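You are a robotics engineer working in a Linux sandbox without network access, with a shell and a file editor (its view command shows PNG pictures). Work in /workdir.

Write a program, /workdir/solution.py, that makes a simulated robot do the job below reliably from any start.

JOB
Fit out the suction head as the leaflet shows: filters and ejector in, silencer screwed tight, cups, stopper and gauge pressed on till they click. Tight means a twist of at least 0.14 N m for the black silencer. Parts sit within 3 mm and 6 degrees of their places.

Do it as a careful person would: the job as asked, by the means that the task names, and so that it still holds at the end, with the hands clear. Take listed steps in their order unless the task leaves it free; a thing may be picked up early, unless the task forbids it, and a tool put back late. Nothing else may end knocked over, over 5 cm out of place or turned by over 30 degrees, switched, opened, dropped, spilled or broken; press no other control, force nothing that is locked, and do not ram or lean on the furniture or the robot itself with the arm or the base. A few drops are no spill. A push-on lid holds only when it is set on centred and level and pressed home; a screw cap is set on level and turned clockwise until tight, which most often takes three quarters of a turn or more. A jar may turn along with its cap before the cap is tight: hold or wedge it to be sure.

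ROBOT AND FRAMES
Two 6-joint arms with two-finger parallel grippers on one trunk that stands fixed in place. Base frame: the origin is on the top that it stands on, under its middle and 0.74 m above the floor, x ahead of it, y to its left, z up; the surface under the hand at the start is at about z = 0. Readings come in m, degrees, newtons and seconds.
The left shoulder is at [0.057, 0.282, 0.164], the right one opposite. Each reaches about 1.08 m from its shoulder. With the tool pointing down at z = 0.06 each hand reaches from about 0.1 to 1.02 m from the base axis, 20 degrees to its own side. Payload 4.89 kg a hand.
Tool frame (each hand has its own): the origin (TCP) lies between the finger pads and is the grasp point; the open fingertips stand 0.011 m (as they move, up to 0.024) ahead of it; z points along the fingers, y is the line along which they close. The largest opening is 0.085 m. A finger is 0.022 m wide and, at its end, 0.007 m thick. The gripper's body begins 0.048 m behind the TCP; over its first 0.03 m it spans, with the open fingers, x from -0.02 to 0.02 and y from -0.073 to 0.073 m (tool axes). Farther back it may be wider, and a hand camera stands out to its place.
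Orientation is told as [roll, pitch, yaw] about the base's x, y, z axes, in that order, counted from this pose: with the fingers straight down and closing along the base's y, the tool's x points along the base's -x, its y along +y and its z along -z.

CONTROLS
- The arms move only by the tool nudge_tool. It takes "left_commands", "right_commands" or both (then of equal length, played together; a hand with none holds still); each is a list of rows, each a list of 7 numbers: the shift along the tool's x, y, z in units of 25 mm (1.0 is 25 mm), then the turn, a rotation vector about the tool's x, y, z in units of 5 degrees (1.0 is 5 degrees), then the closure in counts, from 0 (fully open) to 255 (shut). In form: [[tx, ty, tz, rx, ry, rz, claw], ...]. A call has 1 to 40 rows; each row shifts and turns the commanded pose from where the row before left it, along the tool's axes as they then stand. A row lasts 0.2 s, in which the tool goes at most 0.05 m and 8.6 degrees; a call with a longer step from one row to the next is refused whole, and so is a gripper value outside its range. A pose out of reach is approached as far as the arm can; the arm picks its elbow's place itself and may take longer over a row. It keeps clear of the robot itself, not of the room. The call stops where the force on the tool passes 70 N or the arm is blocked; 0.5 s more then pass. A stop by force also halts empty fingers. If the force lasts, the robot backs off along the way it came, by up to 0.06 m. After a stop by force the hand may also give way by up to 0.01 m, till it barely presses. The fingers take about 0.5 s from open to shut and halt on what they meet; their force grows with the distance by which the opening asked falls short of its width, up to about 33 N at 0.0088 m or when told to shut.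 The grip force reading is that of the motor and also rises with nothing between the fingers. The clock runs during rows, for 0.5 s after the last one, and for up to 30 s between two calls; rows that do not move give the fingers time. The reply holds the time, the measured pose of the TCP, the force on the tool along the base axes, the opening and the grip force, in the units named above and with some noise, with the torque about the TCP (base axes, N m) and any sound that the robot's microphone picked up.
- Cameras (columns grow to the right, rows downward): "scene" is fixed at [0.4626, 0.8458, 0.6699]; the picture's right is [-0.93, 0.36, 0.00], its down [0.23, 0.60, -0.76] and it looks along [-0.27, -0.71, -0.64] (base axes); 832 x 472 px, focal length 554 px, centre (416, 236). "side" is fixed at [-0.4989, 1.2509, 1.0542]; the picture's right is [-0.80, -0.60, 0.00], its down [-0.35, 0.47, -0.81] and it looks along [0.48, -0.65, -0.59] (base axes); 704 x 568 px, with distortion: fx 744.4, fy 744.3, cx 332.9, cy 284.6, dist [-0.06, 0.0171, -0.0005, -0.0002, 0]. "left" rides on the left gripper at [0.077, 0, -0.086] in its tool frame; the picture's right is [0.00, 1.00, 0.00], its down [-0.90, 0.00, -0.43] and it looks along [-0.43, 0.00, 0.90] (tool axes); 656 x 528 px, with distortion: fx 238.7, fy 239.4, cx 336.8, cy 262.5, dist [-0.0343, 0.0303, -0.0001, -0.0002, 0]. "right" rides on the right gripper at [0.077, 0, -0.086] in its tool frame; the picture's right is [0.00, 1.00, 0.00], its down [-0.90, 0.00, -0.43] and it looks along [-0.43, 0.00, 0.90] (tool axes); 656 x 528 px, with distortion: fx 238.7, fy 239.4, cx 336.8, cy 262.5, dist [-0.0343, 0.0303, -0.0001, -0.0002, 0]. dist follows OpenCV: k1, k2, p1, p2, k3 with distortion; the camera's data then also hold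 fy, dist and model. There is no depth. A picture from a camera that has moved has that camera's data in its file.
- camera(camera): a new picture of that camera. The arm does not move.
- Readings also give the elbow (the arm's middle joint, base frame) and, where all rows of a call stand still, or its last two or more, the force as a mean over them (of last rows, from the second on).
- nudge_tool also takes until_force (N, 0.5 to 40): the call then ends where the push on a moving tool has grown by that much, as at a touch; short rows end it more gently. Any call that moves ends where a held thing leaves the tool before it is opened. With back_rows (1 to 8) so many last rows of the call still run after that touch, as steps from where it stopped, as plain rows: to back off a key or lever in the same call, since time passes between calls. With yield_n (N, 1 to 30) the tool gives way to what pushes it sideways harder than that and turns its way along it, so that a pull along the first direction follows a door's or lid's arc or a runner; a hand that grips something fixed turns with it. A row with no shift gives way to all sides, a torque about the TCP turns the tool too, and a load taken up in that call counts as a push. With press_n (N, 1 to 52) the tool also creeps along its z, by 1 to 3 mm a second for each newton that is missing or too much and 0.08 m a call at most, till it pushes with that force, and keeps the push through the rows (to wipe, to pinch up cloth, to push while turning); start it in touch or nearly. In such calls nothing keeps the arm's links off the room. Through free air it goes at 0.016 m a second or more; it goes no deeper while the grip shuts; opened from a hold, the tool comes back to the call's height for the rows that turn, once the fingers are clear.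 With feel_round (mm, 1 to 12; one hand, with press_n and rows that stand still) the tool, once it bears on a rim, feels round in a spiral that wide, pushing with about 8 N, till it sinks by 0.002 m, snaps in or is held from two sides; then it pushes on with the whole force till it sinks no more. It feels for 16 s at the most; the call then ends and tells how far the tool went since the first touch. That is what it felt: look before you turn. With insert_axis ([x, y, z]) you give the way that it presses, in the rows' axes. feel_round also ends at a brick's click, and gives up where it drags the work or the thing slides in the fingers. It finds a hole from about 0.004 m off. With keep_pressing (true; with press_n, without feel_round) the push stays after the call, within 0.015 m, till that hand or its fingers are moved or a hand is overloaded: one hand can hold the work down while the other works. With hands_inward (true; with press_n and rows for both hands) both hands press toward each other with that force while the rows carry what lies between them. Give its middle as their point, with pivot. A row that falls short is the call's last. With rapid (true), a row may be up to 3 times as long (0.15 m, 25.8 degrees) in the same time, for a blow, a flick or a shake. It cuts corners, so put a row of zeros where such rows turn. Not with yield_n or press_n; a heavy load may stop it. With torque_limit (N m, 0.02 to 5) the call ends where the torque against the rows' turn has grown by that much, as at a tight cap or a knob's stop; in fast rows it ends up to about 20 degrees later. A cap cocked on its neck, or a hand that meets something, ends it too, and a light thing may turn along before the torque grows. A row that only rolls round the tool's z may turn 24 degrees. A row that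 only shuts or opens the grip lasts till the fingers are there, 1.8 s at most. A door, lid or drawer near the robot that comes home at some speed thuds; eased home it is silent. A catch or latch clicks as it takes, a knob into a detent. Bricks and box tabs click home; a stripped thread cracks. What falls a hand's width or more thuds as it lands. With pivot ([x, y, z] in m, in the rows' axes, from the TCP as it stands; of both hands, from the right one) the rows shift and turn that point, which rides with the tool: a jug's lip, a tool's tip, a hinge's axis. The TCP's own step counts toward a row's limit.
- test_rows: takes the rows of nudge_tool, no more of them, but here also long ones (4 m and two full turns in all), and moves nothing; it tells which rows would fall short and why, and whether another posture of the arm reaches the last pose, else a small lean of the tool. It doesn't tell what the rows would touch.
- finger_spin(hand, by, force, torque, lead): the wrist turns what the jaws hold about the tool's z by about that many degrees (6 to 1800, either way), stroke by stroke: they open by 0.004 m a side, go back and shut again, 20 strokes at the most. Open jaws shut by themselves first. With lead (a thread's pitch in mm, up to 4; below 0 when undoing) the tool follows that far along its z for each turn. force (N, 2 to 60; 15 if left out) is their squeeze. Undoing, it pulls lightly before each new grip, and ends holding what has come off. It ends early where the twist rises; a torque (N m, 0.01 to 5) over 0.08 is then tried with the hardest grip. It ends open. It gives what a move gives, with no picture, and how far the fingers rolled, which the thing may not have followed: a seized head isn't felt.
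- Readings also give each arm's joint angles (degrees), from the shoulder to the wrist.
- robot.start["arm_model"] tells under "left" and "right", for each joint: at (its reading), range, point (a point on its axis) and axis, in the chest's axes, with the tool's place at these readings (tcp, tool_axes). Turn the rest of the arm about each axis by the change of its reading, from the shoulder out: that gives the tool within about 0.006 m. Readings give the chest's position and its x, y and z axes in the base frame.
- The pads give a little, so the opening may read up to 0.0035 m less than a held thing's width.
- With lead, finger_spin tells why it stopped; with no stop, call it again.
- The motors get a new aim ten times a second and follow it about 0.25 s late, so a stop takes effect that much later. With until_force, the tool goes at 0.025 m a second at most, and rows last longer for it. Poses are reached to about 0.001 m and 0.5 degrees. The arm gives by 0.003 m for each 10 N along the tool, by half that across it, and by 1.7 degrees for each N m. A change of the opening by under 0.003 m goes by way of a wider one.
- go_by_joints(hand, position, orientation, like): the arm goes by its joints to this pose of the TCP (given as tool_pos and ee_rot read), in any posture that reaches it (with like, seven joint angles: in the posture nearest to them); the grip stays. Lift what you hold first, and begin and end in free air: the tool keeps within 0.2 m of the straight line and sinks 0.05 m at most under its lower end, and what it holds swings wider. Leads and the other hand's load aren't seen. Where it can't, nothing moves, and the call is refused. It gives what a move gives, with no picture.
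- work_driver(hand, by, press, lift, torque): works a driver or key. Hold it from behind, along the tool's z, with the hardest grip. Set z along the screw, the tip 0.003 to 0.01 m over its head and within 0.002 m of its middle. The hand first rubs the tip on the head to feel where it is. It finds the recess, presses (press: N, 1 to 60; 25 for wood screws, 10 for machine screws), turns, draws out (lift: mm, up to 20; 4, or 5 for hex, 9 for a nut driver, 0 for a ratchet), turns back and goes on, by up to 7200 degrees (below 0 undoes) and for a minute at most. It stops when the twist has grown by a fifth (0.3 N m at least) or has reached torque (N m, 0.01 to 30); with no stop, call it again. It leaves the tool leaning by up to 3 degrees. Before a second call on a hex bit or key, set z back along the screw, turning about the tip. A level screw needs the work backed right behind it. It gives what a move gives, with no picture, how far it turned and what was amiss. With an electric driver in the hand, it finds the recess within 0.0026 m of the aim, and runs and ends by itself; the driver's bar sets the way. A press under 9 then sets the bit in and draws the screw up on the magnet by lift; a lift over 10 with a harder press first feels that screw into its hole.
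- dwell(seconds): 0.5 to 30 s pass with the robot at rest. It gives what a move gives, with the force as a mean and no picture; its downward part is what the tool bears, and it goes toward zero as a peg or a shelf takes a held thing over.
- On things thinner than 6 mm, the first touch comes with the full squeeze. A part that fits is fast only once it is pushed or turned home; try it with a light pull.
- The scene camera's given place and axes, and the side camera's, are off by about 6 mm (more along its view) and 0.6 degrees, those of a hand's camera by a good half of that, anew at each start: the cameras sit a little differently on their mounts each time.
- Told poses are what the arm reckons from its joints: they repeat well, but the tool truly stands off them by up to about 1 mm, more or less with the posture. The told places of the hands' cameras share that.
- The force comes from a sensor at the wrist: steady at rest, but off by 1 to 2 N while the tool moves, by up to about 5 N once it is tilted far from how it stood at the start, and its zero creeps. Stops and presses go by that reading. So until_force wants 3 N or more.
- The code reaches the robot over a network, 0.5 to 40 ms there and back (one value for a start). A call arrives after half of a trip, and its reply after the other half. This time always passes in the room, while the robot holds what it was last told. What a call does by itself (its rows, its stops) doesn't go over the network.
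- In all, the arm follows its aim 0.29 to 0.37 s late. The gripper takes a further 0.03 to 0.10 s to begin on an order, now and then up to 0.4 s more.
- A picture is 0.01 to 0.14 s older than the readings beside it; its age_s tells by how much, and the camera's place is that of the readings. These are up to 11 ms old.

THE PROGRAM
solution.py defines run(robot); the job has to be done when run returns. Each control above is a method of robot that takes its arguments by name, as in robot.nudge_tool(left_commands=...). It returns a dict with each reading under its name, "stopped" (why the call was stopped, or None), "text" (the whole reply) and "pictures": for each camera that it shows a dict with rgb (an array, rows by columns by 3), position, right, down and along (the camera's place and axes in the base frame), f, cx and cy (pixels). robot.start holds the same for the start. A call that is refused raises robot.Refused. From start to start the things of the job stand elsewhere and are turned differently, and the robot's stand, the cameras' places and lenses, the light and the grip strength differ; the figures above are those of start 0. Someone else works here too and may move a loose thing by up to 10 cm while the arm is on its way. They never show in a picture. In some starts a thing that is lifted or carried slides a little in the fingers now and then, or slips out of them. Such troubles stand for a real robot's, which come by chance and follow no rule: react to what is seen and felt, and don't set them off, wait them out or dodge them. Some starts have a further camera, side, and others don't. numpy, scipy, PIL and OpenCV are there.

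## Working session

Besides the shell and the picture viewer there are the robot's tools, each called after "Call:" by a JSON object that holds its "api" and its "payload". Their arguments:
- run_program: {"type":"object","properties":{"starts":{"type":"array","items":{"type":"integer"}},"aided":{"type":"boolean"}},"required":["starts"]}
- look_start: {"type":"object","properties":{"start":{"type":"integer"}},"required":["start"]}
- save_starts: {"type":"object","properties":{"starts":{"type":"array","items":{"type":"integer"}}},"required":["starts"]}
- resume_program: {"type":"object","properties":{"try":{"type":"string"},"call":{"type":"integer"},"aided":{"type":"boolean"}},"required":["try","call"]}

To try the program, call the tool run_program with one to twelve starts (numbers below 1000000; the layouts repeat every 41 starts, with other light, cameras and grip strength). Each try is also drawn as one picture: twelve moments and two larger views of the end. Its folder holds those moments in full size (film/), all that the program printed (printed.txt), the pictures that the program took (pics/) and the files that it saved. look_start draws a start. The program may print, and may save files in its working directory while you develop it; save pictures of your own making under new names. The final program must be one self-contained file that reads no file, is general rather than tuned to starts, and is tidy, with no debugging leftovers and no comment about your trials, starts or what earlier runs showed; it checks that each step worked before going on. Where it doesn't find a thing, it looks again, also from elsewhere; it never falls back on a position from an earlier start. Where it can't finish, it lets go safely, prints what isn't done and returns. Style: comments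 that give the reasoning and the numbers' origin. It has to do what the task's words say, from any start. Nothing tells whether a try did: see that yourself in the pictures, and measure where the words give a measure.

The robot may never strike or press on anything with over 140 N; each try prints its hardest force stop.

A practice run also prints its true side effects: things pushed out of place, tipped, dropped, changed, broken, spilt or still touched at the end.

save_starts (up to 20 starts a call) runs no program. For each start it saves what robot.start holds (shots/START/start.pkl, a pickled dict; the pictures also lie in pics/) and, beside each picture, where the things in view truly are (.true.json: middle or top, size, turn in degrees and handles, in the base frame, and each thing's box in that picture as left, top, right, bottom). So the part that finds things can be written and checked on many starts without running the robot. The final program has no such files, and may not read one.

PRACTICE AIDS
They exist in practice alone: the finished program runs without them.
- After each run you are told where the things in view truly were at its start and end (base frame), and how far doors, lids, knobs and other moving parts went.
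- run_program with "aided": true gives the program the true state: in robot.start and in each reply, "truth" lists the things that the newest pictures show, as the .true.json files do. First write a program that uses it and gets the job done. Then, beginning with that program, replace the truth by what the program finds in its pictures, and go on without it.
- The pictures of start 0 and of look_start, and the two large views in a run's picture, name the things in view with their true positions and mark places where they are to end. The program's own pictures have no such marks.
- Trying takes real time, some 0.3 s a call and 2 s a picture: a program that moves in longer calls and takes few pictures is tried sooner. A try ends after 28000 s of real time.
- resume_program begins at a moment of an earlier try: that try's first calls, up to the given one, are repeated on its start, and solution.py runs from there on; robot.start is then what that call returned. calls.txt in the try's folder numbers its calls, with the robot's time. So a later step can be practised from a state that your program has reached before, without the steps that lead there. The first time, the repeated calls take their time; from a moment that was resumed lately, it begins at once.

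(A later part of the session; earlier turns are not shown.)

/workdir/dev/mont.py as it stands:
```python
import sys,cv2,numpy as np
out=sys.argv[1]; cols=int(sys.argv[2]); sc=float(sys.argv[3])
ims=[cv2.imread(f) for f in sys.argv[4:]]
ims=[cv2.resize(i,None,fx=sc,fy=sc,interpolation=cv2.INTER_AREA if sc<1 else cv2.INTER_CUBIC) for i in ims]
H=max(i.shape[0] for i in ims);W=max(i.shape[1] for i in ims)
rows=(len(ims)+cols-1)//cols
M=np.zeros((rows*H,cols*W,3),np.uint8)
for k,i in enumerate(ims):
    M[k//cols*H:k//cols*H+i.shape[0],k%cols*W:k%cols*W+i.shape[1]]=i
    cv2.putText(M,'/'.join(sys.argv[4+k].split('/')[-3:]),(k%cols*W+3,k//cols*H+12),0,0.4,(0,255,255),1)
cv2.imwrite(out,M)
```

View /tmp/m.png

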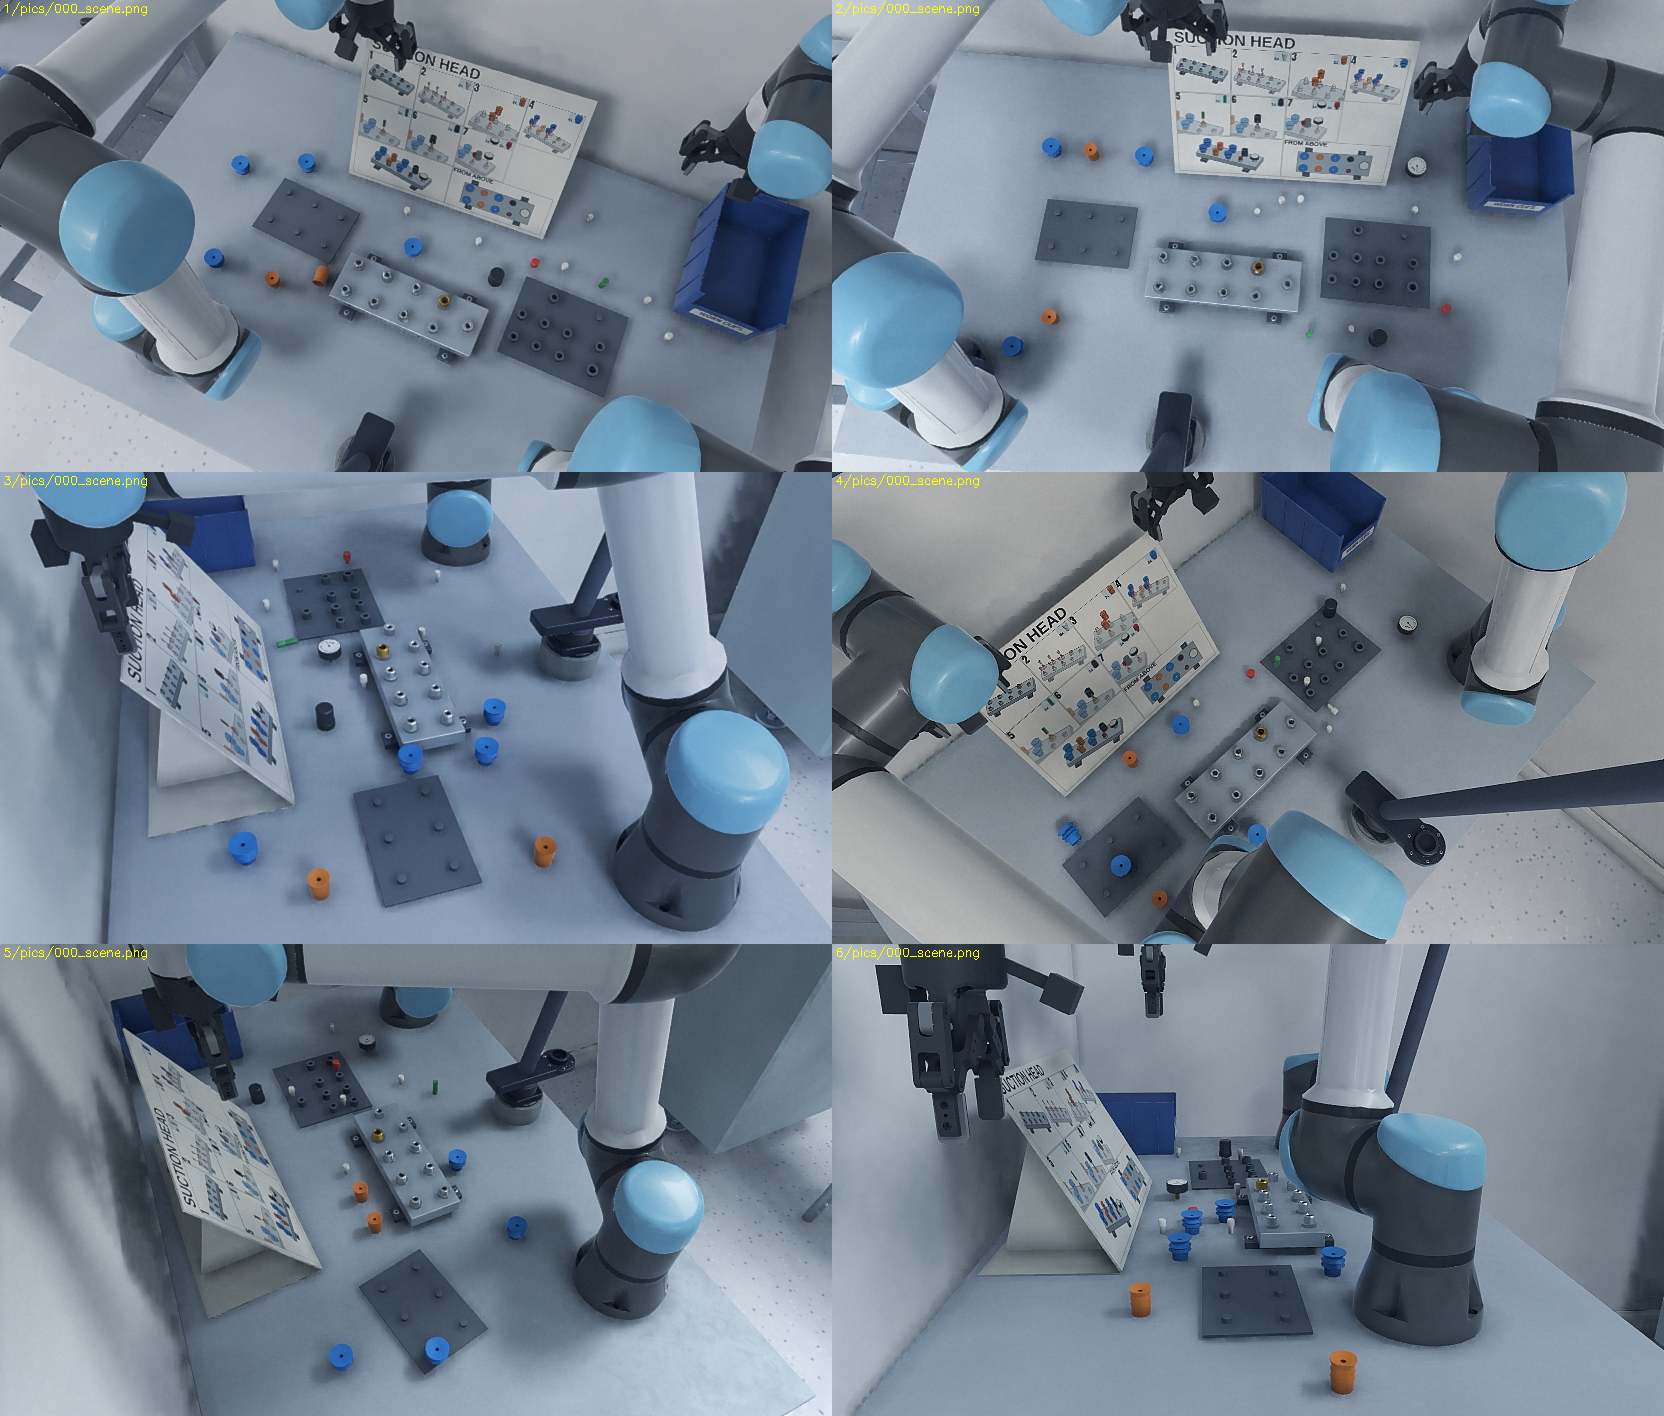

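```bash
cd /workdir; python3 -c "
import cv2,numpy as np
a=cv2.imread('shots/2/pics/000_scene.png')[20:200,330:600]
b=cv2.imread('shots/0/pics/000_left.png')[120:400,0:350][::-1,::-1]
a=cv2.resize(a,None,fx=4,fy=4,interpolation=cv2.INTER_CUBIC);b=cv2.resize(b,(1080,864),interpolation=cv2.INTER_CUBIC)
cv2.imwrite('/tmp/m.png',np.vstack([a,b]))
"; python3 -c "
import json
for f in ['scene','left','right','side']:
  for t in json.load(open(f'shots/27/pics/000_{f}.true.json'))['things']:
    if 'suction head' in t['name'] or 'leaf' in t['name']: print(t)
"
```

```text
{'name': 'suction head leaflet', 'centre': [0.574, -0.031, 0.133], 'size': [0.42, 0.193, 0.265], 'yaw': -90.0, 'tilt': 0, 'foot_top_z': [0.0, 0.265], 'box': [153, 0, 314, 318]}
{'name': 'suction head leaflet', 'centre': [0.574, -0.031, 0.133], 'size': [0.42, 0.193, 0.265], 'yaw': -90.0, 'tilt': 0, 'foot_top_z': [0.0, 0.265], 'box': [-25, 205, 566, 532]}
{'name': 'suction head leaflet', 'centre': [0.574, -0.031, 0.133], 'size': [0.42, 0.193, 0.265], 'yaw': -90.0, 'tilt': 0, 'foot_top_z': [0.0, 0.265], 'box': [472, 89, 724, 309]}
{'name': 'suction head leaflet', 'centre': [0.574, -0.031, 0.133], 'size': [0.42, 0.193, 0.265], 'yaw': -90.0, 'tilt': 0, 'foot_top_z': [0.0, 0.265], 'box': [178, 102, 439, 273]}
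```

View /tmp/m.png

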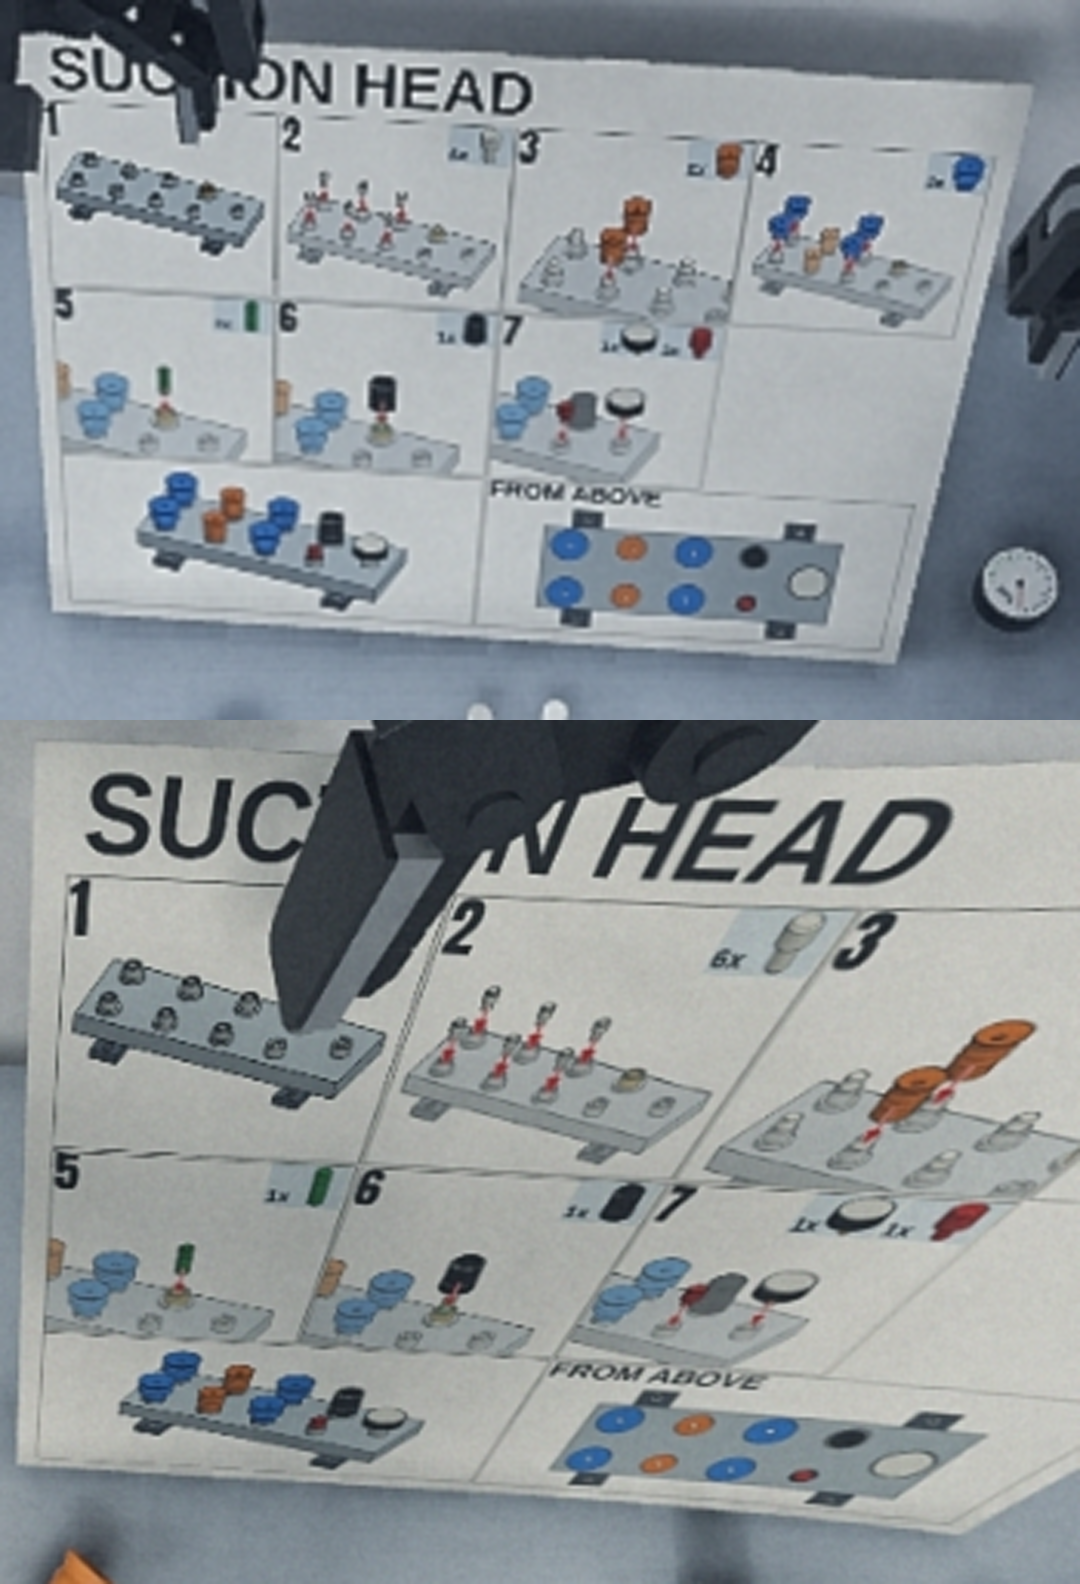

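```bash
cd /workdir; python3 dev/mont.py /tmp/m.png 3 0.8 shots/{7,8,9,10,11,12,13,14,15,16,17,18}/pics/000_scene.png;  python3 dev/mont.py /tmp/m2.png 3 0.8 shots/{19,20,21,22,23,24,25,26,27,28,29,30}/pics/000_scene.png
```

```text
(no output)
```

View /tmp/m.png

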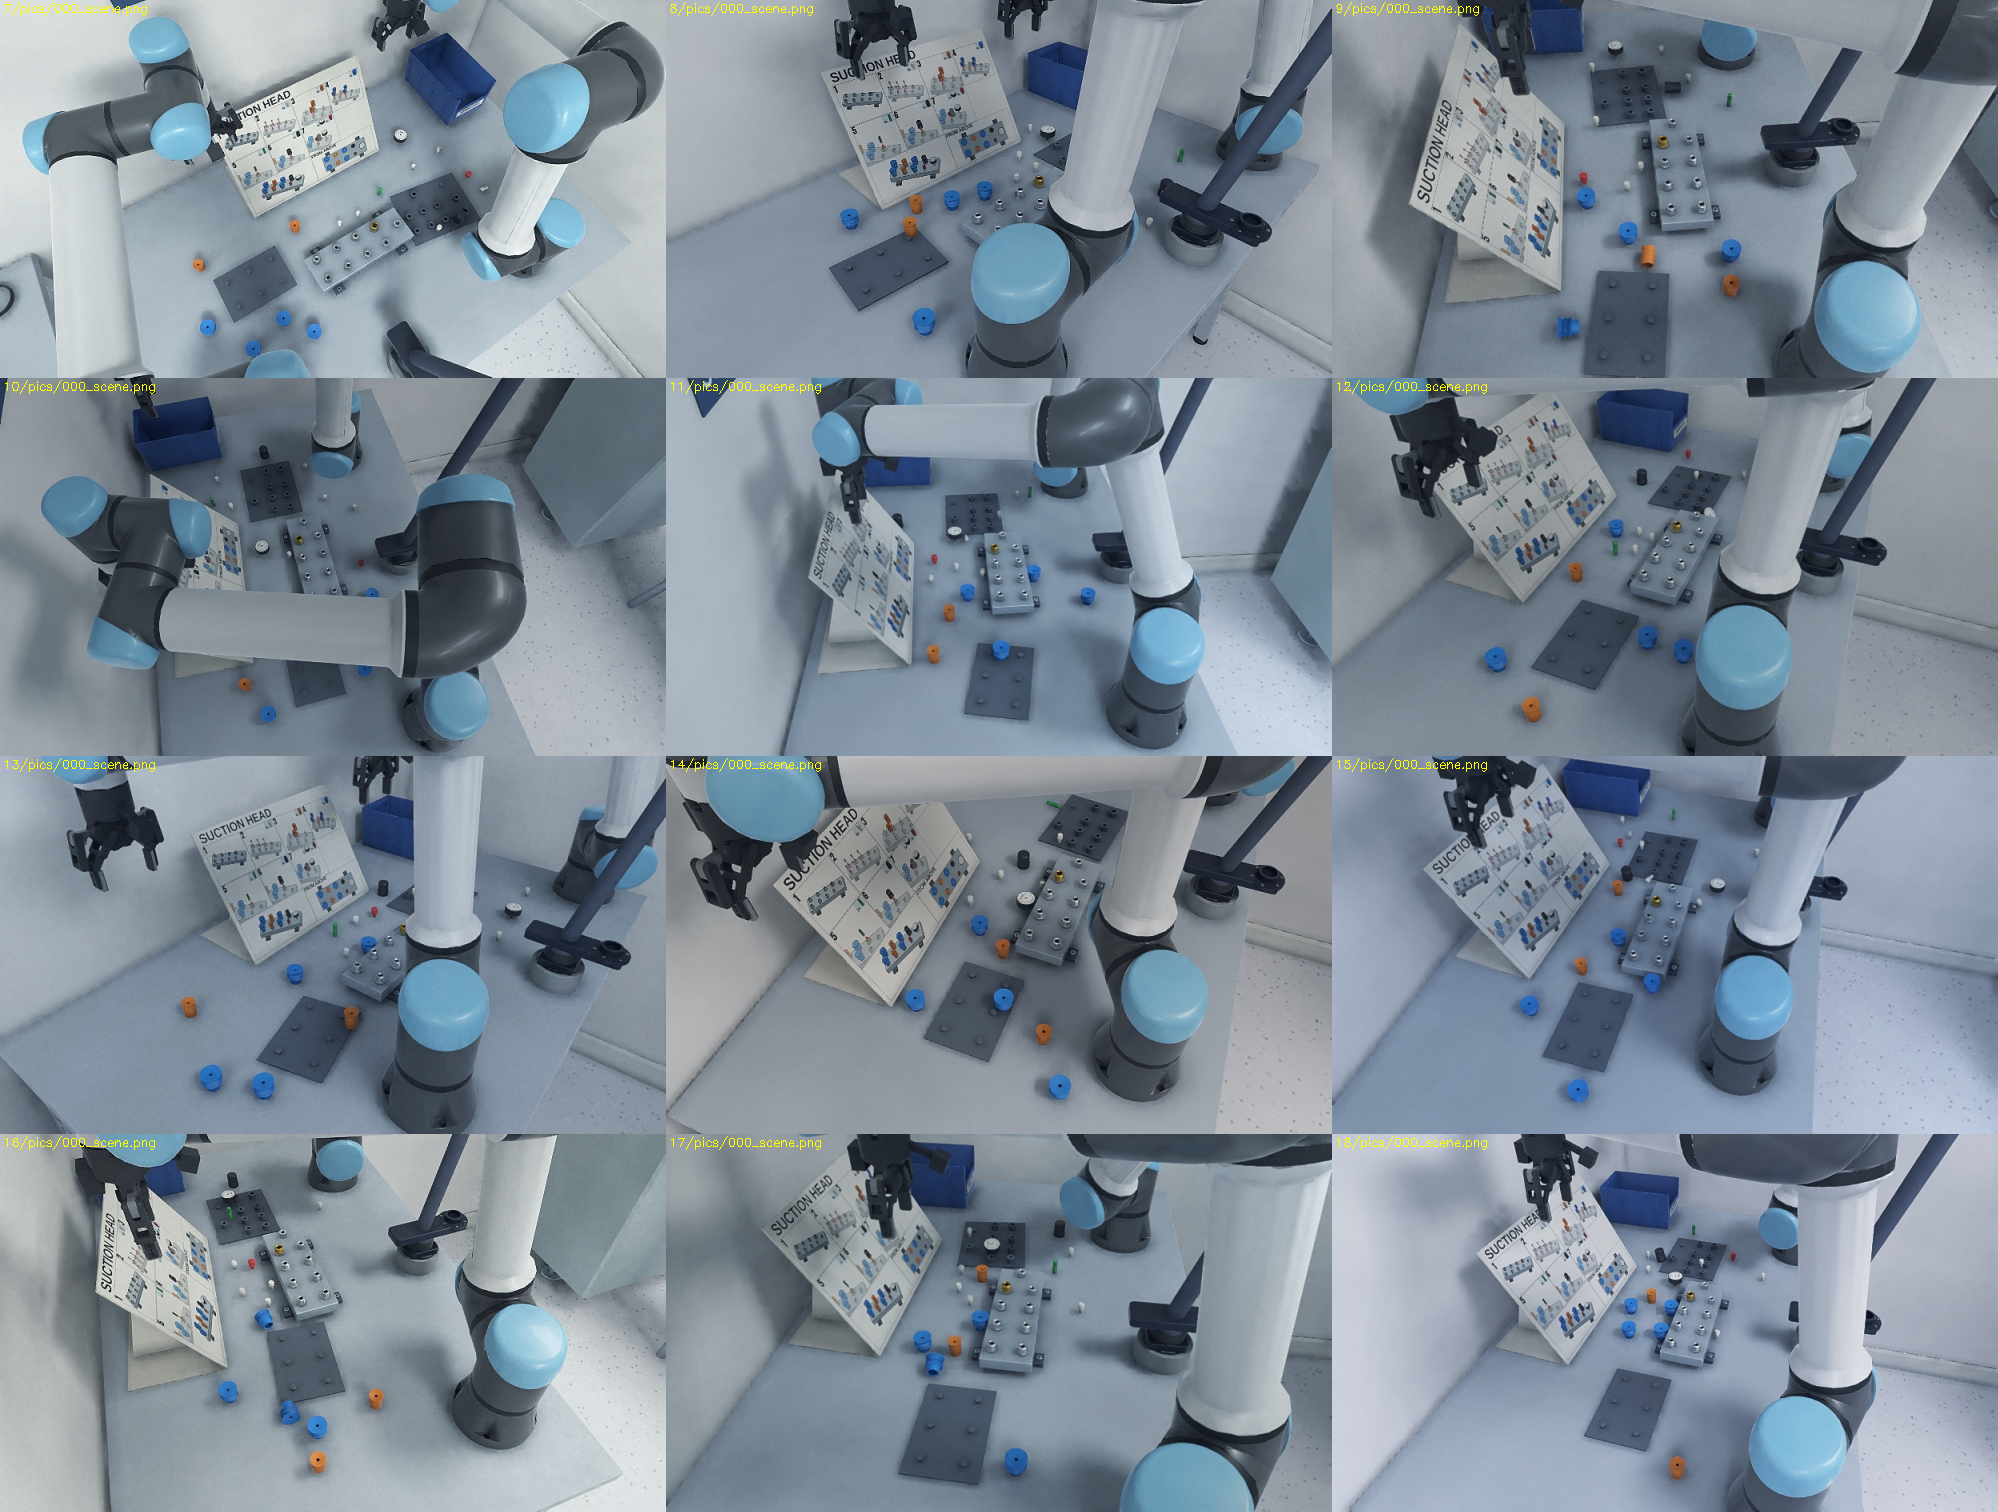

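View /tmp/m2.png

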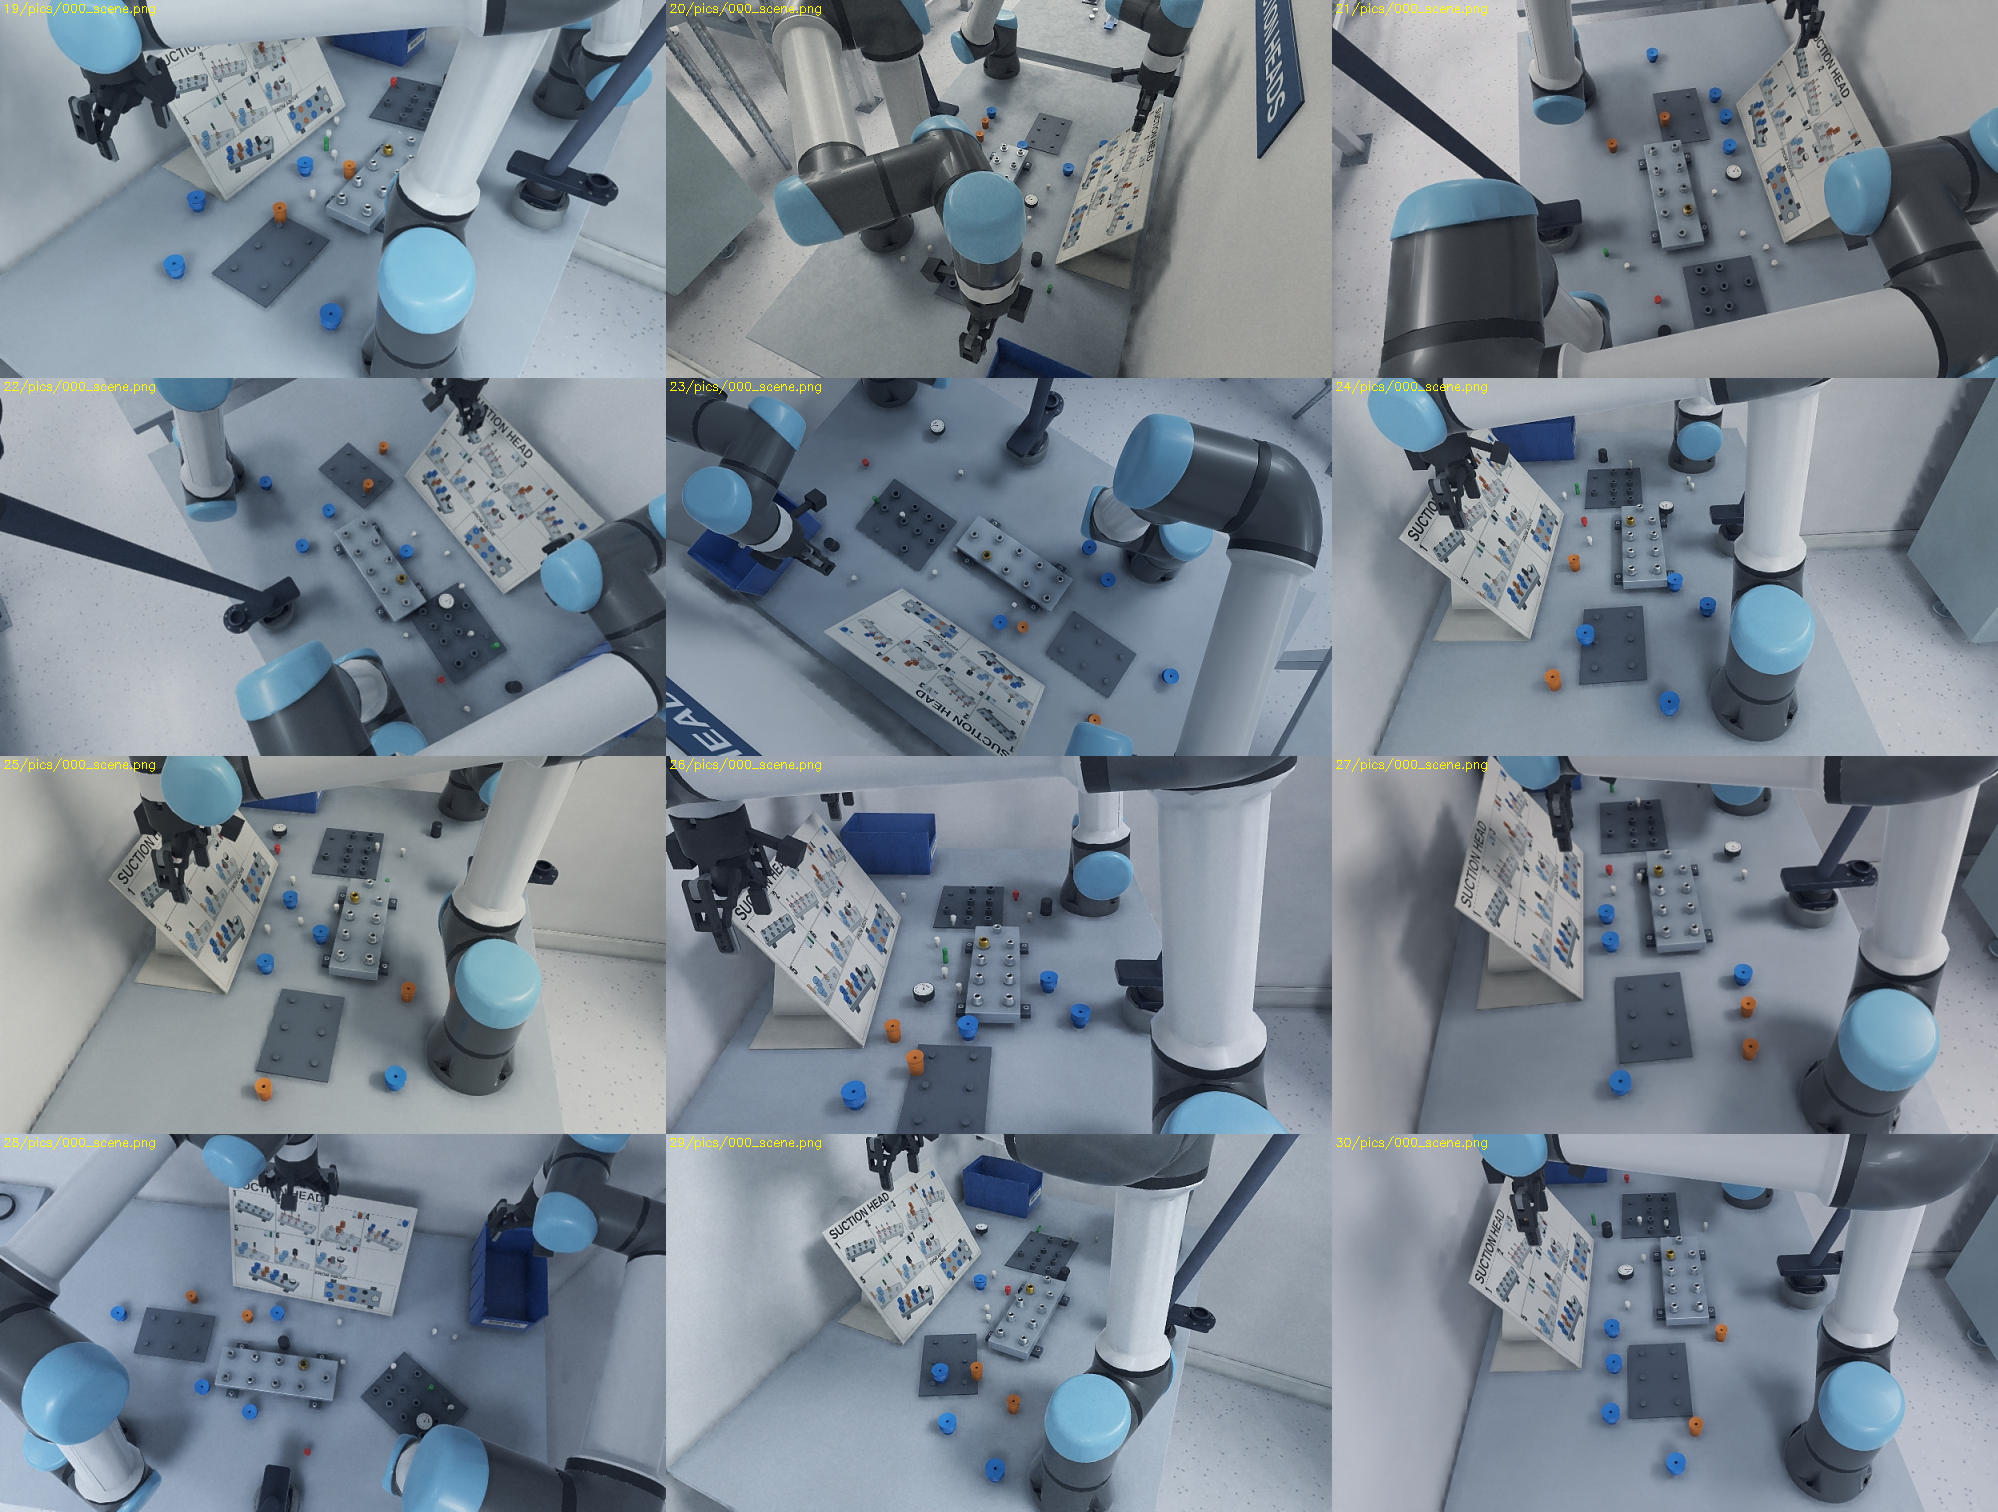

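```bash
cd /workdir; cat > dev/lib0.py <<'E'
import numpy as np, cv2, time, pickle
from scipy.spatial.transform import Rotation as Rot
DOWN=np.diag([-1.,1.,-1.])
def rpy(r,p,y): return Rot.from_euler('xyz',[r,p,y],degrees=True).as_matrix()@DOWN
def to_rpy(R): return Rot.from_matrix(R@DOWN).as_euler('xyz',degrees=True)
class B:
    def __init__(s,robot):
        s.r=robot; s.last=robot.start; s.claw={'left':0,'right':0}; s.log=[]
    def pose(s,h): return np.array(s.last[h+'_tool_pos']),rpy(*s.last[h+'_ee_rot'])
    def call(s,name,show=False,**k):
        r=getattr(s.r,name)(**k)
        if 'left_tool_pos' in r: s.last=r
        if show: print('>>',name,{a:b for a,b in k.items() if 'commands' not in a},'\n',r['text'],list(r.get('pictures',{})))
        return r
    def rows(s,p0,R0,p1,R1,claw,step=0.045,turn=8,n=None):
        rv=Rot.from_matrix(R0.T@R1).as_rotvec()
        if n is None: n=int(max(1,np.ceil(np.linalg.norm(p1-p0)/step),np.ceil(np.degrees(np.linalg.norm(rv))/turn)))
        out=[];R=R0
        for i in range(n):
            out.append([*(R.T@(p1-p0)/n/0.025),*(np.degrees(rv)/n/5),claw]); R=R@Rot.from_rotvec(rv/n).as_matrix()
        return [[float(x) for x in r] for r in out]
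    def go(s,h,p,R=None,claw=None,step=0.045,turn=8,show=False,still=0,**k):
        p0,R0=s.pose(h)
        if R is None: R=R0
        if claw is not None: s.claw[h]=claw
        rows=s.rows(p0,R0,np.array(p,float),R,s.claw[h],step,turn)+[[0,0,0,0,0,0,s.claw[h]]]*still
        while rows:
            r=s.call('nudge_tool',show=show,**{h+'_commands':rows[:40]},**k); rows=rows[40:]
            if r['stopped']: break
        s.brief(h,'go %s'%np.round(p,4),r); return r
    def grip(s,h,claw,n=1,show=False):
        s.claw[h]=claw
        r=s.call('nudge_tool',show=show,**{h+'_commands':[[0,0,0,0,0,0,claw]]*n}); s.brief(h,'grip %s'%claw,r); return r
    def brief(s,h,tag,r):
        extra={k:v for k,v in r.items() if not(k.startswith('left_') or k.startswith('right_') or k.startswith('chest') or k in('text','pictures','t','stopped','truth'))}
        print(f"{r['t']:.1f} {h[0]} {tag} -> {r[h+'_tool_pos']} {r[h+'_ee_rot']} F{r[h+'_wrist_force']} T{r[h+'_torque']} gap {r[h+'_finger_gap']} gf {r[h+'_grip_force']}",r['stopped'] or '',extra or '')
    def pic(s,c,tag=''):
        r=s.call('camera',camera=c); p=r['pictures'][c]
        s.log.append(dict(tag=tag,cam=c,pic=p,last={k:v for k,v in s.last.items() if k!='pictures'},truth=r.get('truth')))
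        return p
    def save(s): pickle.dump(s.log,open('log.pkl','wb'))
E
cat > dev/e1.py <<'E'
def run(robot):
    b=B(robot)
    print([x for x in dir(robot) if not x.startswith('_')])
    b.go('right',[0.36,-0.1,0.25],rpy(0,0,0),show=True)
    r=b.call('camera',camera='right',show=True); print(r.keys())
    b.go('left',[0.45,0.45,0.30],rpy(0,0,0))
    for p,y in [([0.30,0.0,0.16],0),([0.30,-0.05,0.10],0),([0.30,0.05,0.10],0),([0.28,0.0,0.10],90),([0.28,0.0,0.10],-90),([0.2,0.0,0.2],150)]:
        b.go('right',p,rpy(0,0,y)); b.pic('right')
    b.pic('scene')
    for c in (50,100,150,200,255):
        b.grip('right',c); b.pic('right')
    b.call('dwell',seconds=1,show=True)
    p0,R0=b.pose('right')
    r=b.call('test_rows',right_commands=b.rows(p0,R0,np.array([0.06,0.0,0.02]),rpy(0,0,0),0,n=8),show=True); print(r)
    b.save()
E
cat dev/lib0.py dev/e1.py > solution.py
```

```text
(no output)
```

Call:
{"api": "run_program", "payload": {"starts": [0], "aided": true}}

```text
start 0: the program ran to its end; ended at 24 s after 28 calls; force stops 0; side effects: none; picture: runs/003_start0/film.png
truly, at the start (base frame, m): white filter middle [0.377, -0.366, 0.012], turned 44.0 degrees; white filter middle [0.241, -0.263, 0.012], turned 6.0 degrees; white filter middle [0.589, -0.212, 0.012], turned 54.0 degrees; white filter middle [0.359, 0.003, 0.012], turned -89.0 degrees; white filter middle [0.39, 0.03, 0.012], turned -41.0 degrees; white filter middle [0.151, -0.127, 0.012], turned 39.0 degrees; green ejector cartridge middle [0.239, -0.215, 0.018], turned 24.0 degrees; large suction cup middle [0.15, 0.109, 0.017], turned -3.0 degrees; small suction cup middle [0.354, 0.317, 0.023], turned 43.0 degrees; large suction cup middle [0.29,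 0.47, 0.016], turned 61.0 degrees; large suction cup middle [0.166, 0.194, 0.017], turned -17.0 degrees; small suction cup middle [0.457, 0.255, 0.012], turned -124.0 degrees; large suction cup middle [0.499, 0.387, 0.017], turned -168.0 degrees; black silencer middle [0.449, -0.03, 0.019], turned 85.0 degrees; red stopper middle [0.139, -0.032, 0.013], turned 143.0 degrees; vacuum gauge middle [0.449, -0.216, 0.023], turned -67.0 degrees
truly, at the end (base frame, m): white filter middle [0.377, -0.366, 0.012], turned 44.0 degrees; white filter middle [0.241, -0.263, 0.012], turned 6.0 degrees; white filter middle [0.359, 0.003, 0.012], turned -89.0 degrees; white filter middle [0.39, 0.03, 0.012], turned -41.0 degrees; white filter middle [0.151, -0.127, 0.012], turned 39.0 degrees; green ejector cartridge middle [0.239, -0.215, 0.018], turned 24.0 degrees; large suction cup middle [0.15, 0.109, 0.017], turned -3.0 degrees; small suction cup middle [0.354, 0.317, 0.023], turned 43.0 degrees; large suction cup middle [0.29, 0.47, 0.016], turned 61.0 degrees; large suction cup middle [0.166, 0.194, 0.017], turned -17.0 degrees; small suction cup middle [0.457, 0.255, 0.012], turned -124.0 degrees; large suction cup middle [0.499, 0.387, 0.017], turned -168.0 degrees; black silencer middle [0.449, -0.03, 0.019], turned 85.0 degrees; red stopper middle [0.139, -0.032, 0.013], turned 143.0 degrees; vacuum gauge middle [0.449, -0.216, 0.023], turned -67.0 degrees; filter board middle [0.372, -0.227, 0.011], turned -95.0 degrees
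ow 7, 8 (row 7: the arm would meet the robot's body; short by 0.007 m and 4.0 degrees; no clear posture reaches the last pose from here)", 'truth': [{'name': 'white filter', 'centre': [0.377, -0.366, 0.012], 'size': [0.012, 0.012, 0.024], 'yaw': 44.0, 'tilt': 0, 'foot_top_z': [0.0, 0.025]}, {'name': 'white filter', 'centre': [0.241, -0.263, 0.012], 'size': [0.012, 0.012, 0.024], 'yaw': 6.0, 'tilt': 0, 'foot_top_z': [0.0, 0.025]}, {'name': 'white filter', 'centre': [0.359, 0.003, 0.012], 'size': [0.012, 0.012, 0.024], 'yaw': -89.0, 'tilt': 0, 'foot_top_z': [0.0, 0.025]}, {'name': 'white filter', 'centre': [0.39, 0.03, 0.012], 'size': [0.012, 0.012, 0.024], 'yaw': -41.0, 'tilt': 0, 'foot_top_z': [0.0, 0.025]}, {'name': 'white filter', 'centre': [0.151, -0.127, 0.012], 'size': [0.012, 0.012, 0.024], 'yaw': 39.0, 'tilt': 0, 'foot_top_z': [0.0, 0.025]}, {'name': 'green ejector cartridge', 'centre': [0.239, -0.215, 0.018], 'size': [0.011, 0.011, 0.036], 'yaw': 24.0, 'tilt': 0, 'foot_top_z': [0.0, 0.036]}, {'name': 'large suction cup', 'centre': [0.15, 0.109, 0.017], 'size': [0.035, 0.035, 0.033], 'yaw': -3.0, 'tilt': 0, 'foot_top_z': [0.0, 0.033]}, {'name': 'small suction cup', 'centre': [0.354, 0.317, 0.023], 'size': [0.027, 0.027, 0.033], 'yaw': 43.0, 'tilt': 0, 'foot_top_z': [0.006, 0.039]}, {'name': 'large suction cup', 'centre': [0.29, 0.47, 0.016], 'size': [0.035, 0.035, 0.033], 'yaw': 61.0, 'tilt': 85, 'foot_top_z': [-0.003, 0.035]}, {'name': 'large suction cup', 'centre': [0.166, 0.194, 0.017], 'size': [0.035, 0.035, 0.033], 'yaw': -17.0, 'tilt': 0, 'foot_top_z': [0.0, 0.033]}, {'name': 'small suction cup', 'centre': [0.457, 0.255, 0.012], 'size': [0.027, 0.027, 0.033], 'yaw': -124.0, 'tilt': 86, 'foot_top_z': [-0.008, 0.032]}, {'name': 'large suction cup', 'centre': [0.499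, 0.387, 0.017], 'size': [0.035, 0.035, 0.033], 'yaw': -168.0, 'tilt': 0, 'foot_top_z': [0.0, 0.033]}, {'name': 'black silencer', 'centre': [0.449, -0.03, 0.019], 'size': [0.029, 0.029, 0.038], 'yaw': 85.0, 'tilt': 0, 'foot_top_z': [0.0, 0.038]}, {'name': 'red stopper', 'centre': [0.139, -0.032, 0.013], 'size': [0.016, 0.016, 0.026], 'yaw': 143.0, 'tilt': 0, 'foot_top_z': [0.0, 0.026]}, {'name': 'vacuum gauge', 'centre': [0.449, -0.216, 0.023], 'size': [0.04, 0.04, 0.033], 'yaw': -67.0, 'tilt': 0, 'foot_top_z': [0.006, 0.039]}, {'name': 'filter board', 'centre': [0.372, -0.227, 0.011], 'size': [0.204, 0.16, 0.021], 'yaw': -95.0, 'tilt': 0, 'foot_top_z': [0.0, 0.021]}], 'pictures': {}}
```

```bash
cd /workdir; ls runs/003_start0 runs/003_start0/pics; cut -c1-330 runs/003_start0/printed.txt | grep -v -E '^(left|chest)'; head -5 runs/003_start0/calls.txt | cut -c1-200
```

```text
runs/003_start0:
calls.txt
film
film.png
log.pkl
pics
printed.txt
solution.py

runs/003_start0/pics:
000_left.json
000_left.png
000_right.json
000_right.png
000_scene.json
000_scene.png
000_side.json
000_side.png
002_right.json
002_right.png
005_right.json
005_right.png
008_right.json
008_right.png
010_right.json
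010_right.png
012_right.json
012_right.png
015_right.json
015_right.png
017_right.json
017_right.png
018_scene.json
018_scene.png
020_right.json
020_right.png
022_right.json
022_right.png
024_right.json
024_right.png
026_right.json
026_right.png
029_right.json
029_right.png
['Refused', 'start']
>> nudge_tool {} 
 t: 1.9
right_tool_pos: [0.3591, -0.0998, 0.2498]
right_ee_rot: [-0.1, -0.1, -0.1]
right_wrist_force: [0.5, -0.8, -0.1]
right_torque: [0.13, 0.09, 0.0]
right_finger_gap: 0.0853
right_grip_force: 0.1
right_joint angles: [29.3, -8.6, 0.0, 112.3, 103.7, 90.2, 29.3]
right_elbow: [0.0011, -0.4449, 0.584]
right joints allow a turn about the tool's z of: [140.0, -200.0]
1.9 r go [ 0.36 -0.1   0.25] -> [0.3591, -0.0998, 0.2498] [-0.1, -0.1, -0.1] F[0.5, -0.8, -0.1] T[0.13, 0.09, 0.0] gap 0.0853 gf 0.1  {"right joints allow a turn about the tool's z of": [140.0, -200.0]}
>> camera {'camera': 'right'} 
 taken ['right']
dict_keys(['stopped', 'text', 'taken', 'truth', 'pictures'])
3.5 l go [0.45 0.45 0.3 ] -> [0.4499, 0.4502, 0.2999] [-0.3, -0.2, 0.0] F[0.4, -0.5, 0.1] T[0.08, 0.05, 0.0] gap 0.0853 gf 0.1  {"left joints allow a turn about the tool's z of": [150.0, -200.0]}
4.9 r go [0.3  0.   0.16] -> [0.2995, 0.0006, 0.1597] [-0.2, 0.0, 0.0] F[0.9, 0.2, -0.1] T[0.01, 0.13, -0.01] gap 0.0853 gf 0.1  {"right joints allow a turn about the tool's z of": [130.0, -220.0]}
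6.0 r go [ 0.3  -0.05  0.1 ] -> [0.3008, -0.0498, 0.0999] [0.1, 0.1, 0.0] F[0.8, 0.0, -0.1] T[0.01, 0.12, -0.01] gap 0.0853 gf 0.1  {"right joints allow a turn about the tool's z of": [130.0, -210.0]}
7.3 r go [0.3  0.05 0.1 ] -> [0.2994, 0.0498, 0.0998] [-0.2, 0.0, 0.0] F[-0.1, -0.6, 0.5] T[0.09, -0.01, -0.02] gap 0.0853 gf 0.0  {"right joints allow a turn about the tool's z of": [120.0, -220.0]}
10.3 r go [0.28 0.   0.1 ] -> [0.2808, 0.0003, 0.1] [0.0, -0.5, 90.0] F[0.4, -0.2, 0.8] T[0.03, 0.07, -0.01] gap 0.0853 gf 0.1  {"right joints allow a turn about the tool's z of": [220.0, -130.0]}
15.6 r go [0.28 0.   0.1 ] -> [0.2806, 0.0002, 0.0998] [-0.1, -0.2, -90.2] F[0.5, 0.3, 0.8] T[-0.07, 0.07, -0.01] gap 0.0853 gf 0.0  {"right joints allow a turn about the tool's z of": [30.0, -310.0]}
17.2 r go [0.2 0.  0.2] -> [0.256, -0.0004, 0.1317] [0.1, 0.1, -127.4] F[0.3, -0.1, -0.1] T[0.02, 0.04, -0.02] gap 0.0853 gf 0.0  {'right hand out of reach, approached as far as the arm can': 'row 5 (row 5: joint 6 at its end (1 is at the shoulder); short by 0.003 m and 3.0 degrees)', "right joints allow a turn about the tool's 
18.3 r grip 50 -> [0.256, -0.0004, 0.1316] [0.0, 0.0, -127.3] F[0.3, -0.1, 0.1] T[0.0, 0.05, -0.02] gap 0.0679 gf 0.0  {"right joints allow a turn about the tool's z of": [0.0, -350.0]}
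19.4 r grip 100 -> [0.2559, -0.0004, 0.1316] [0.0, 0.0, -127.3] F[0.4, -0.1, -0.1] T[0.01, 0.05, -0.02] gap 0.0519 gf 0.1  {"right joints allow a turn about the tool's z of": [0.0, -350.0]}
20.5 r grip 150 -> [0.256, -0.0004, 0.1316] [0.0, 0.0, -127.3] F[0.2, -0.1, 0.0] T[0.02, 0.03, -0.02] gap 0.0351 gf 0.0  {"right joints allow a turn about the tool's z of": [0.0, -350.0]}
21.5 r grip 200 -> [0.256, -0.0004, 0.1316] [0.0, 0.0, -127.3] F[0.5, -0.5, 0.3] T[0.06, 0.08, -0.01] gap 0.018 gf 0.1  {"right joints allow a turn about the tool's z of": [0.0, -350.0]}
22.6 r grip 255 -> [0.256, -0.0004, 0.1316] [0.0, 0.0, -127.3] F[0.5, -0.4, -0.1] T[0.05, 0.08, -0.02] gap 0.0 gf 25.3  {"right joints allow a turn about the tool's z of": [0.0, -350.0]}
>> dwell {'seconds': 1} 
 t: 24.1
right_tool_pos: [0.256, -0.0004, 0.1316]
right_ee_rot: [0.0, 0.0, -127.3]
right_wrist_force: [0.6, 0.1, -0.4]
right_mean force: [0.25, -0.23, -0.02]
right_torque: [-0.02, 0.1, -0.02]
right_finger_gap: 0.0
right_grip_force: 24.6
right_joint angles: [48.2, 2.1, 0.0, 121.2, 123.3, 90.0, 175.5]
right_elbow: [0.0652, -0.4042, 0.589]
>> test_rows {} 
 right hand would fall short: row 7, 8 (row 7: the arm would meet the robot's body; short by 0.007 m and 4.0 degrees; no clear posture reaches the last pose from here) []
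{'stopped': None, 'text': "right hand would fall short: row 7, 8 (row 7: the arm would meet the robot's body; short by 0.007 m and 4.0 degrees; no clear posture reaches the last pose from here)", 'right hand would fall short': "row 7, 8 (row 7: the arm would meet the robot's body; short by 0.007 m and 4.0 degrees; no clear postu
1 1.9 s nudge_tool
2 1.9 s camera
3 3.5 s nudge_tool
4 4.9 s nudge_tool
5 5.0 s camera
```

```bash
cd /workdir; python3 dev/mont.py /tmp/m.png 3 1 runs/003_start0/pics/{002,005,008,010,012,015,017,026,029}_right.png
```

```text
(no output)
```

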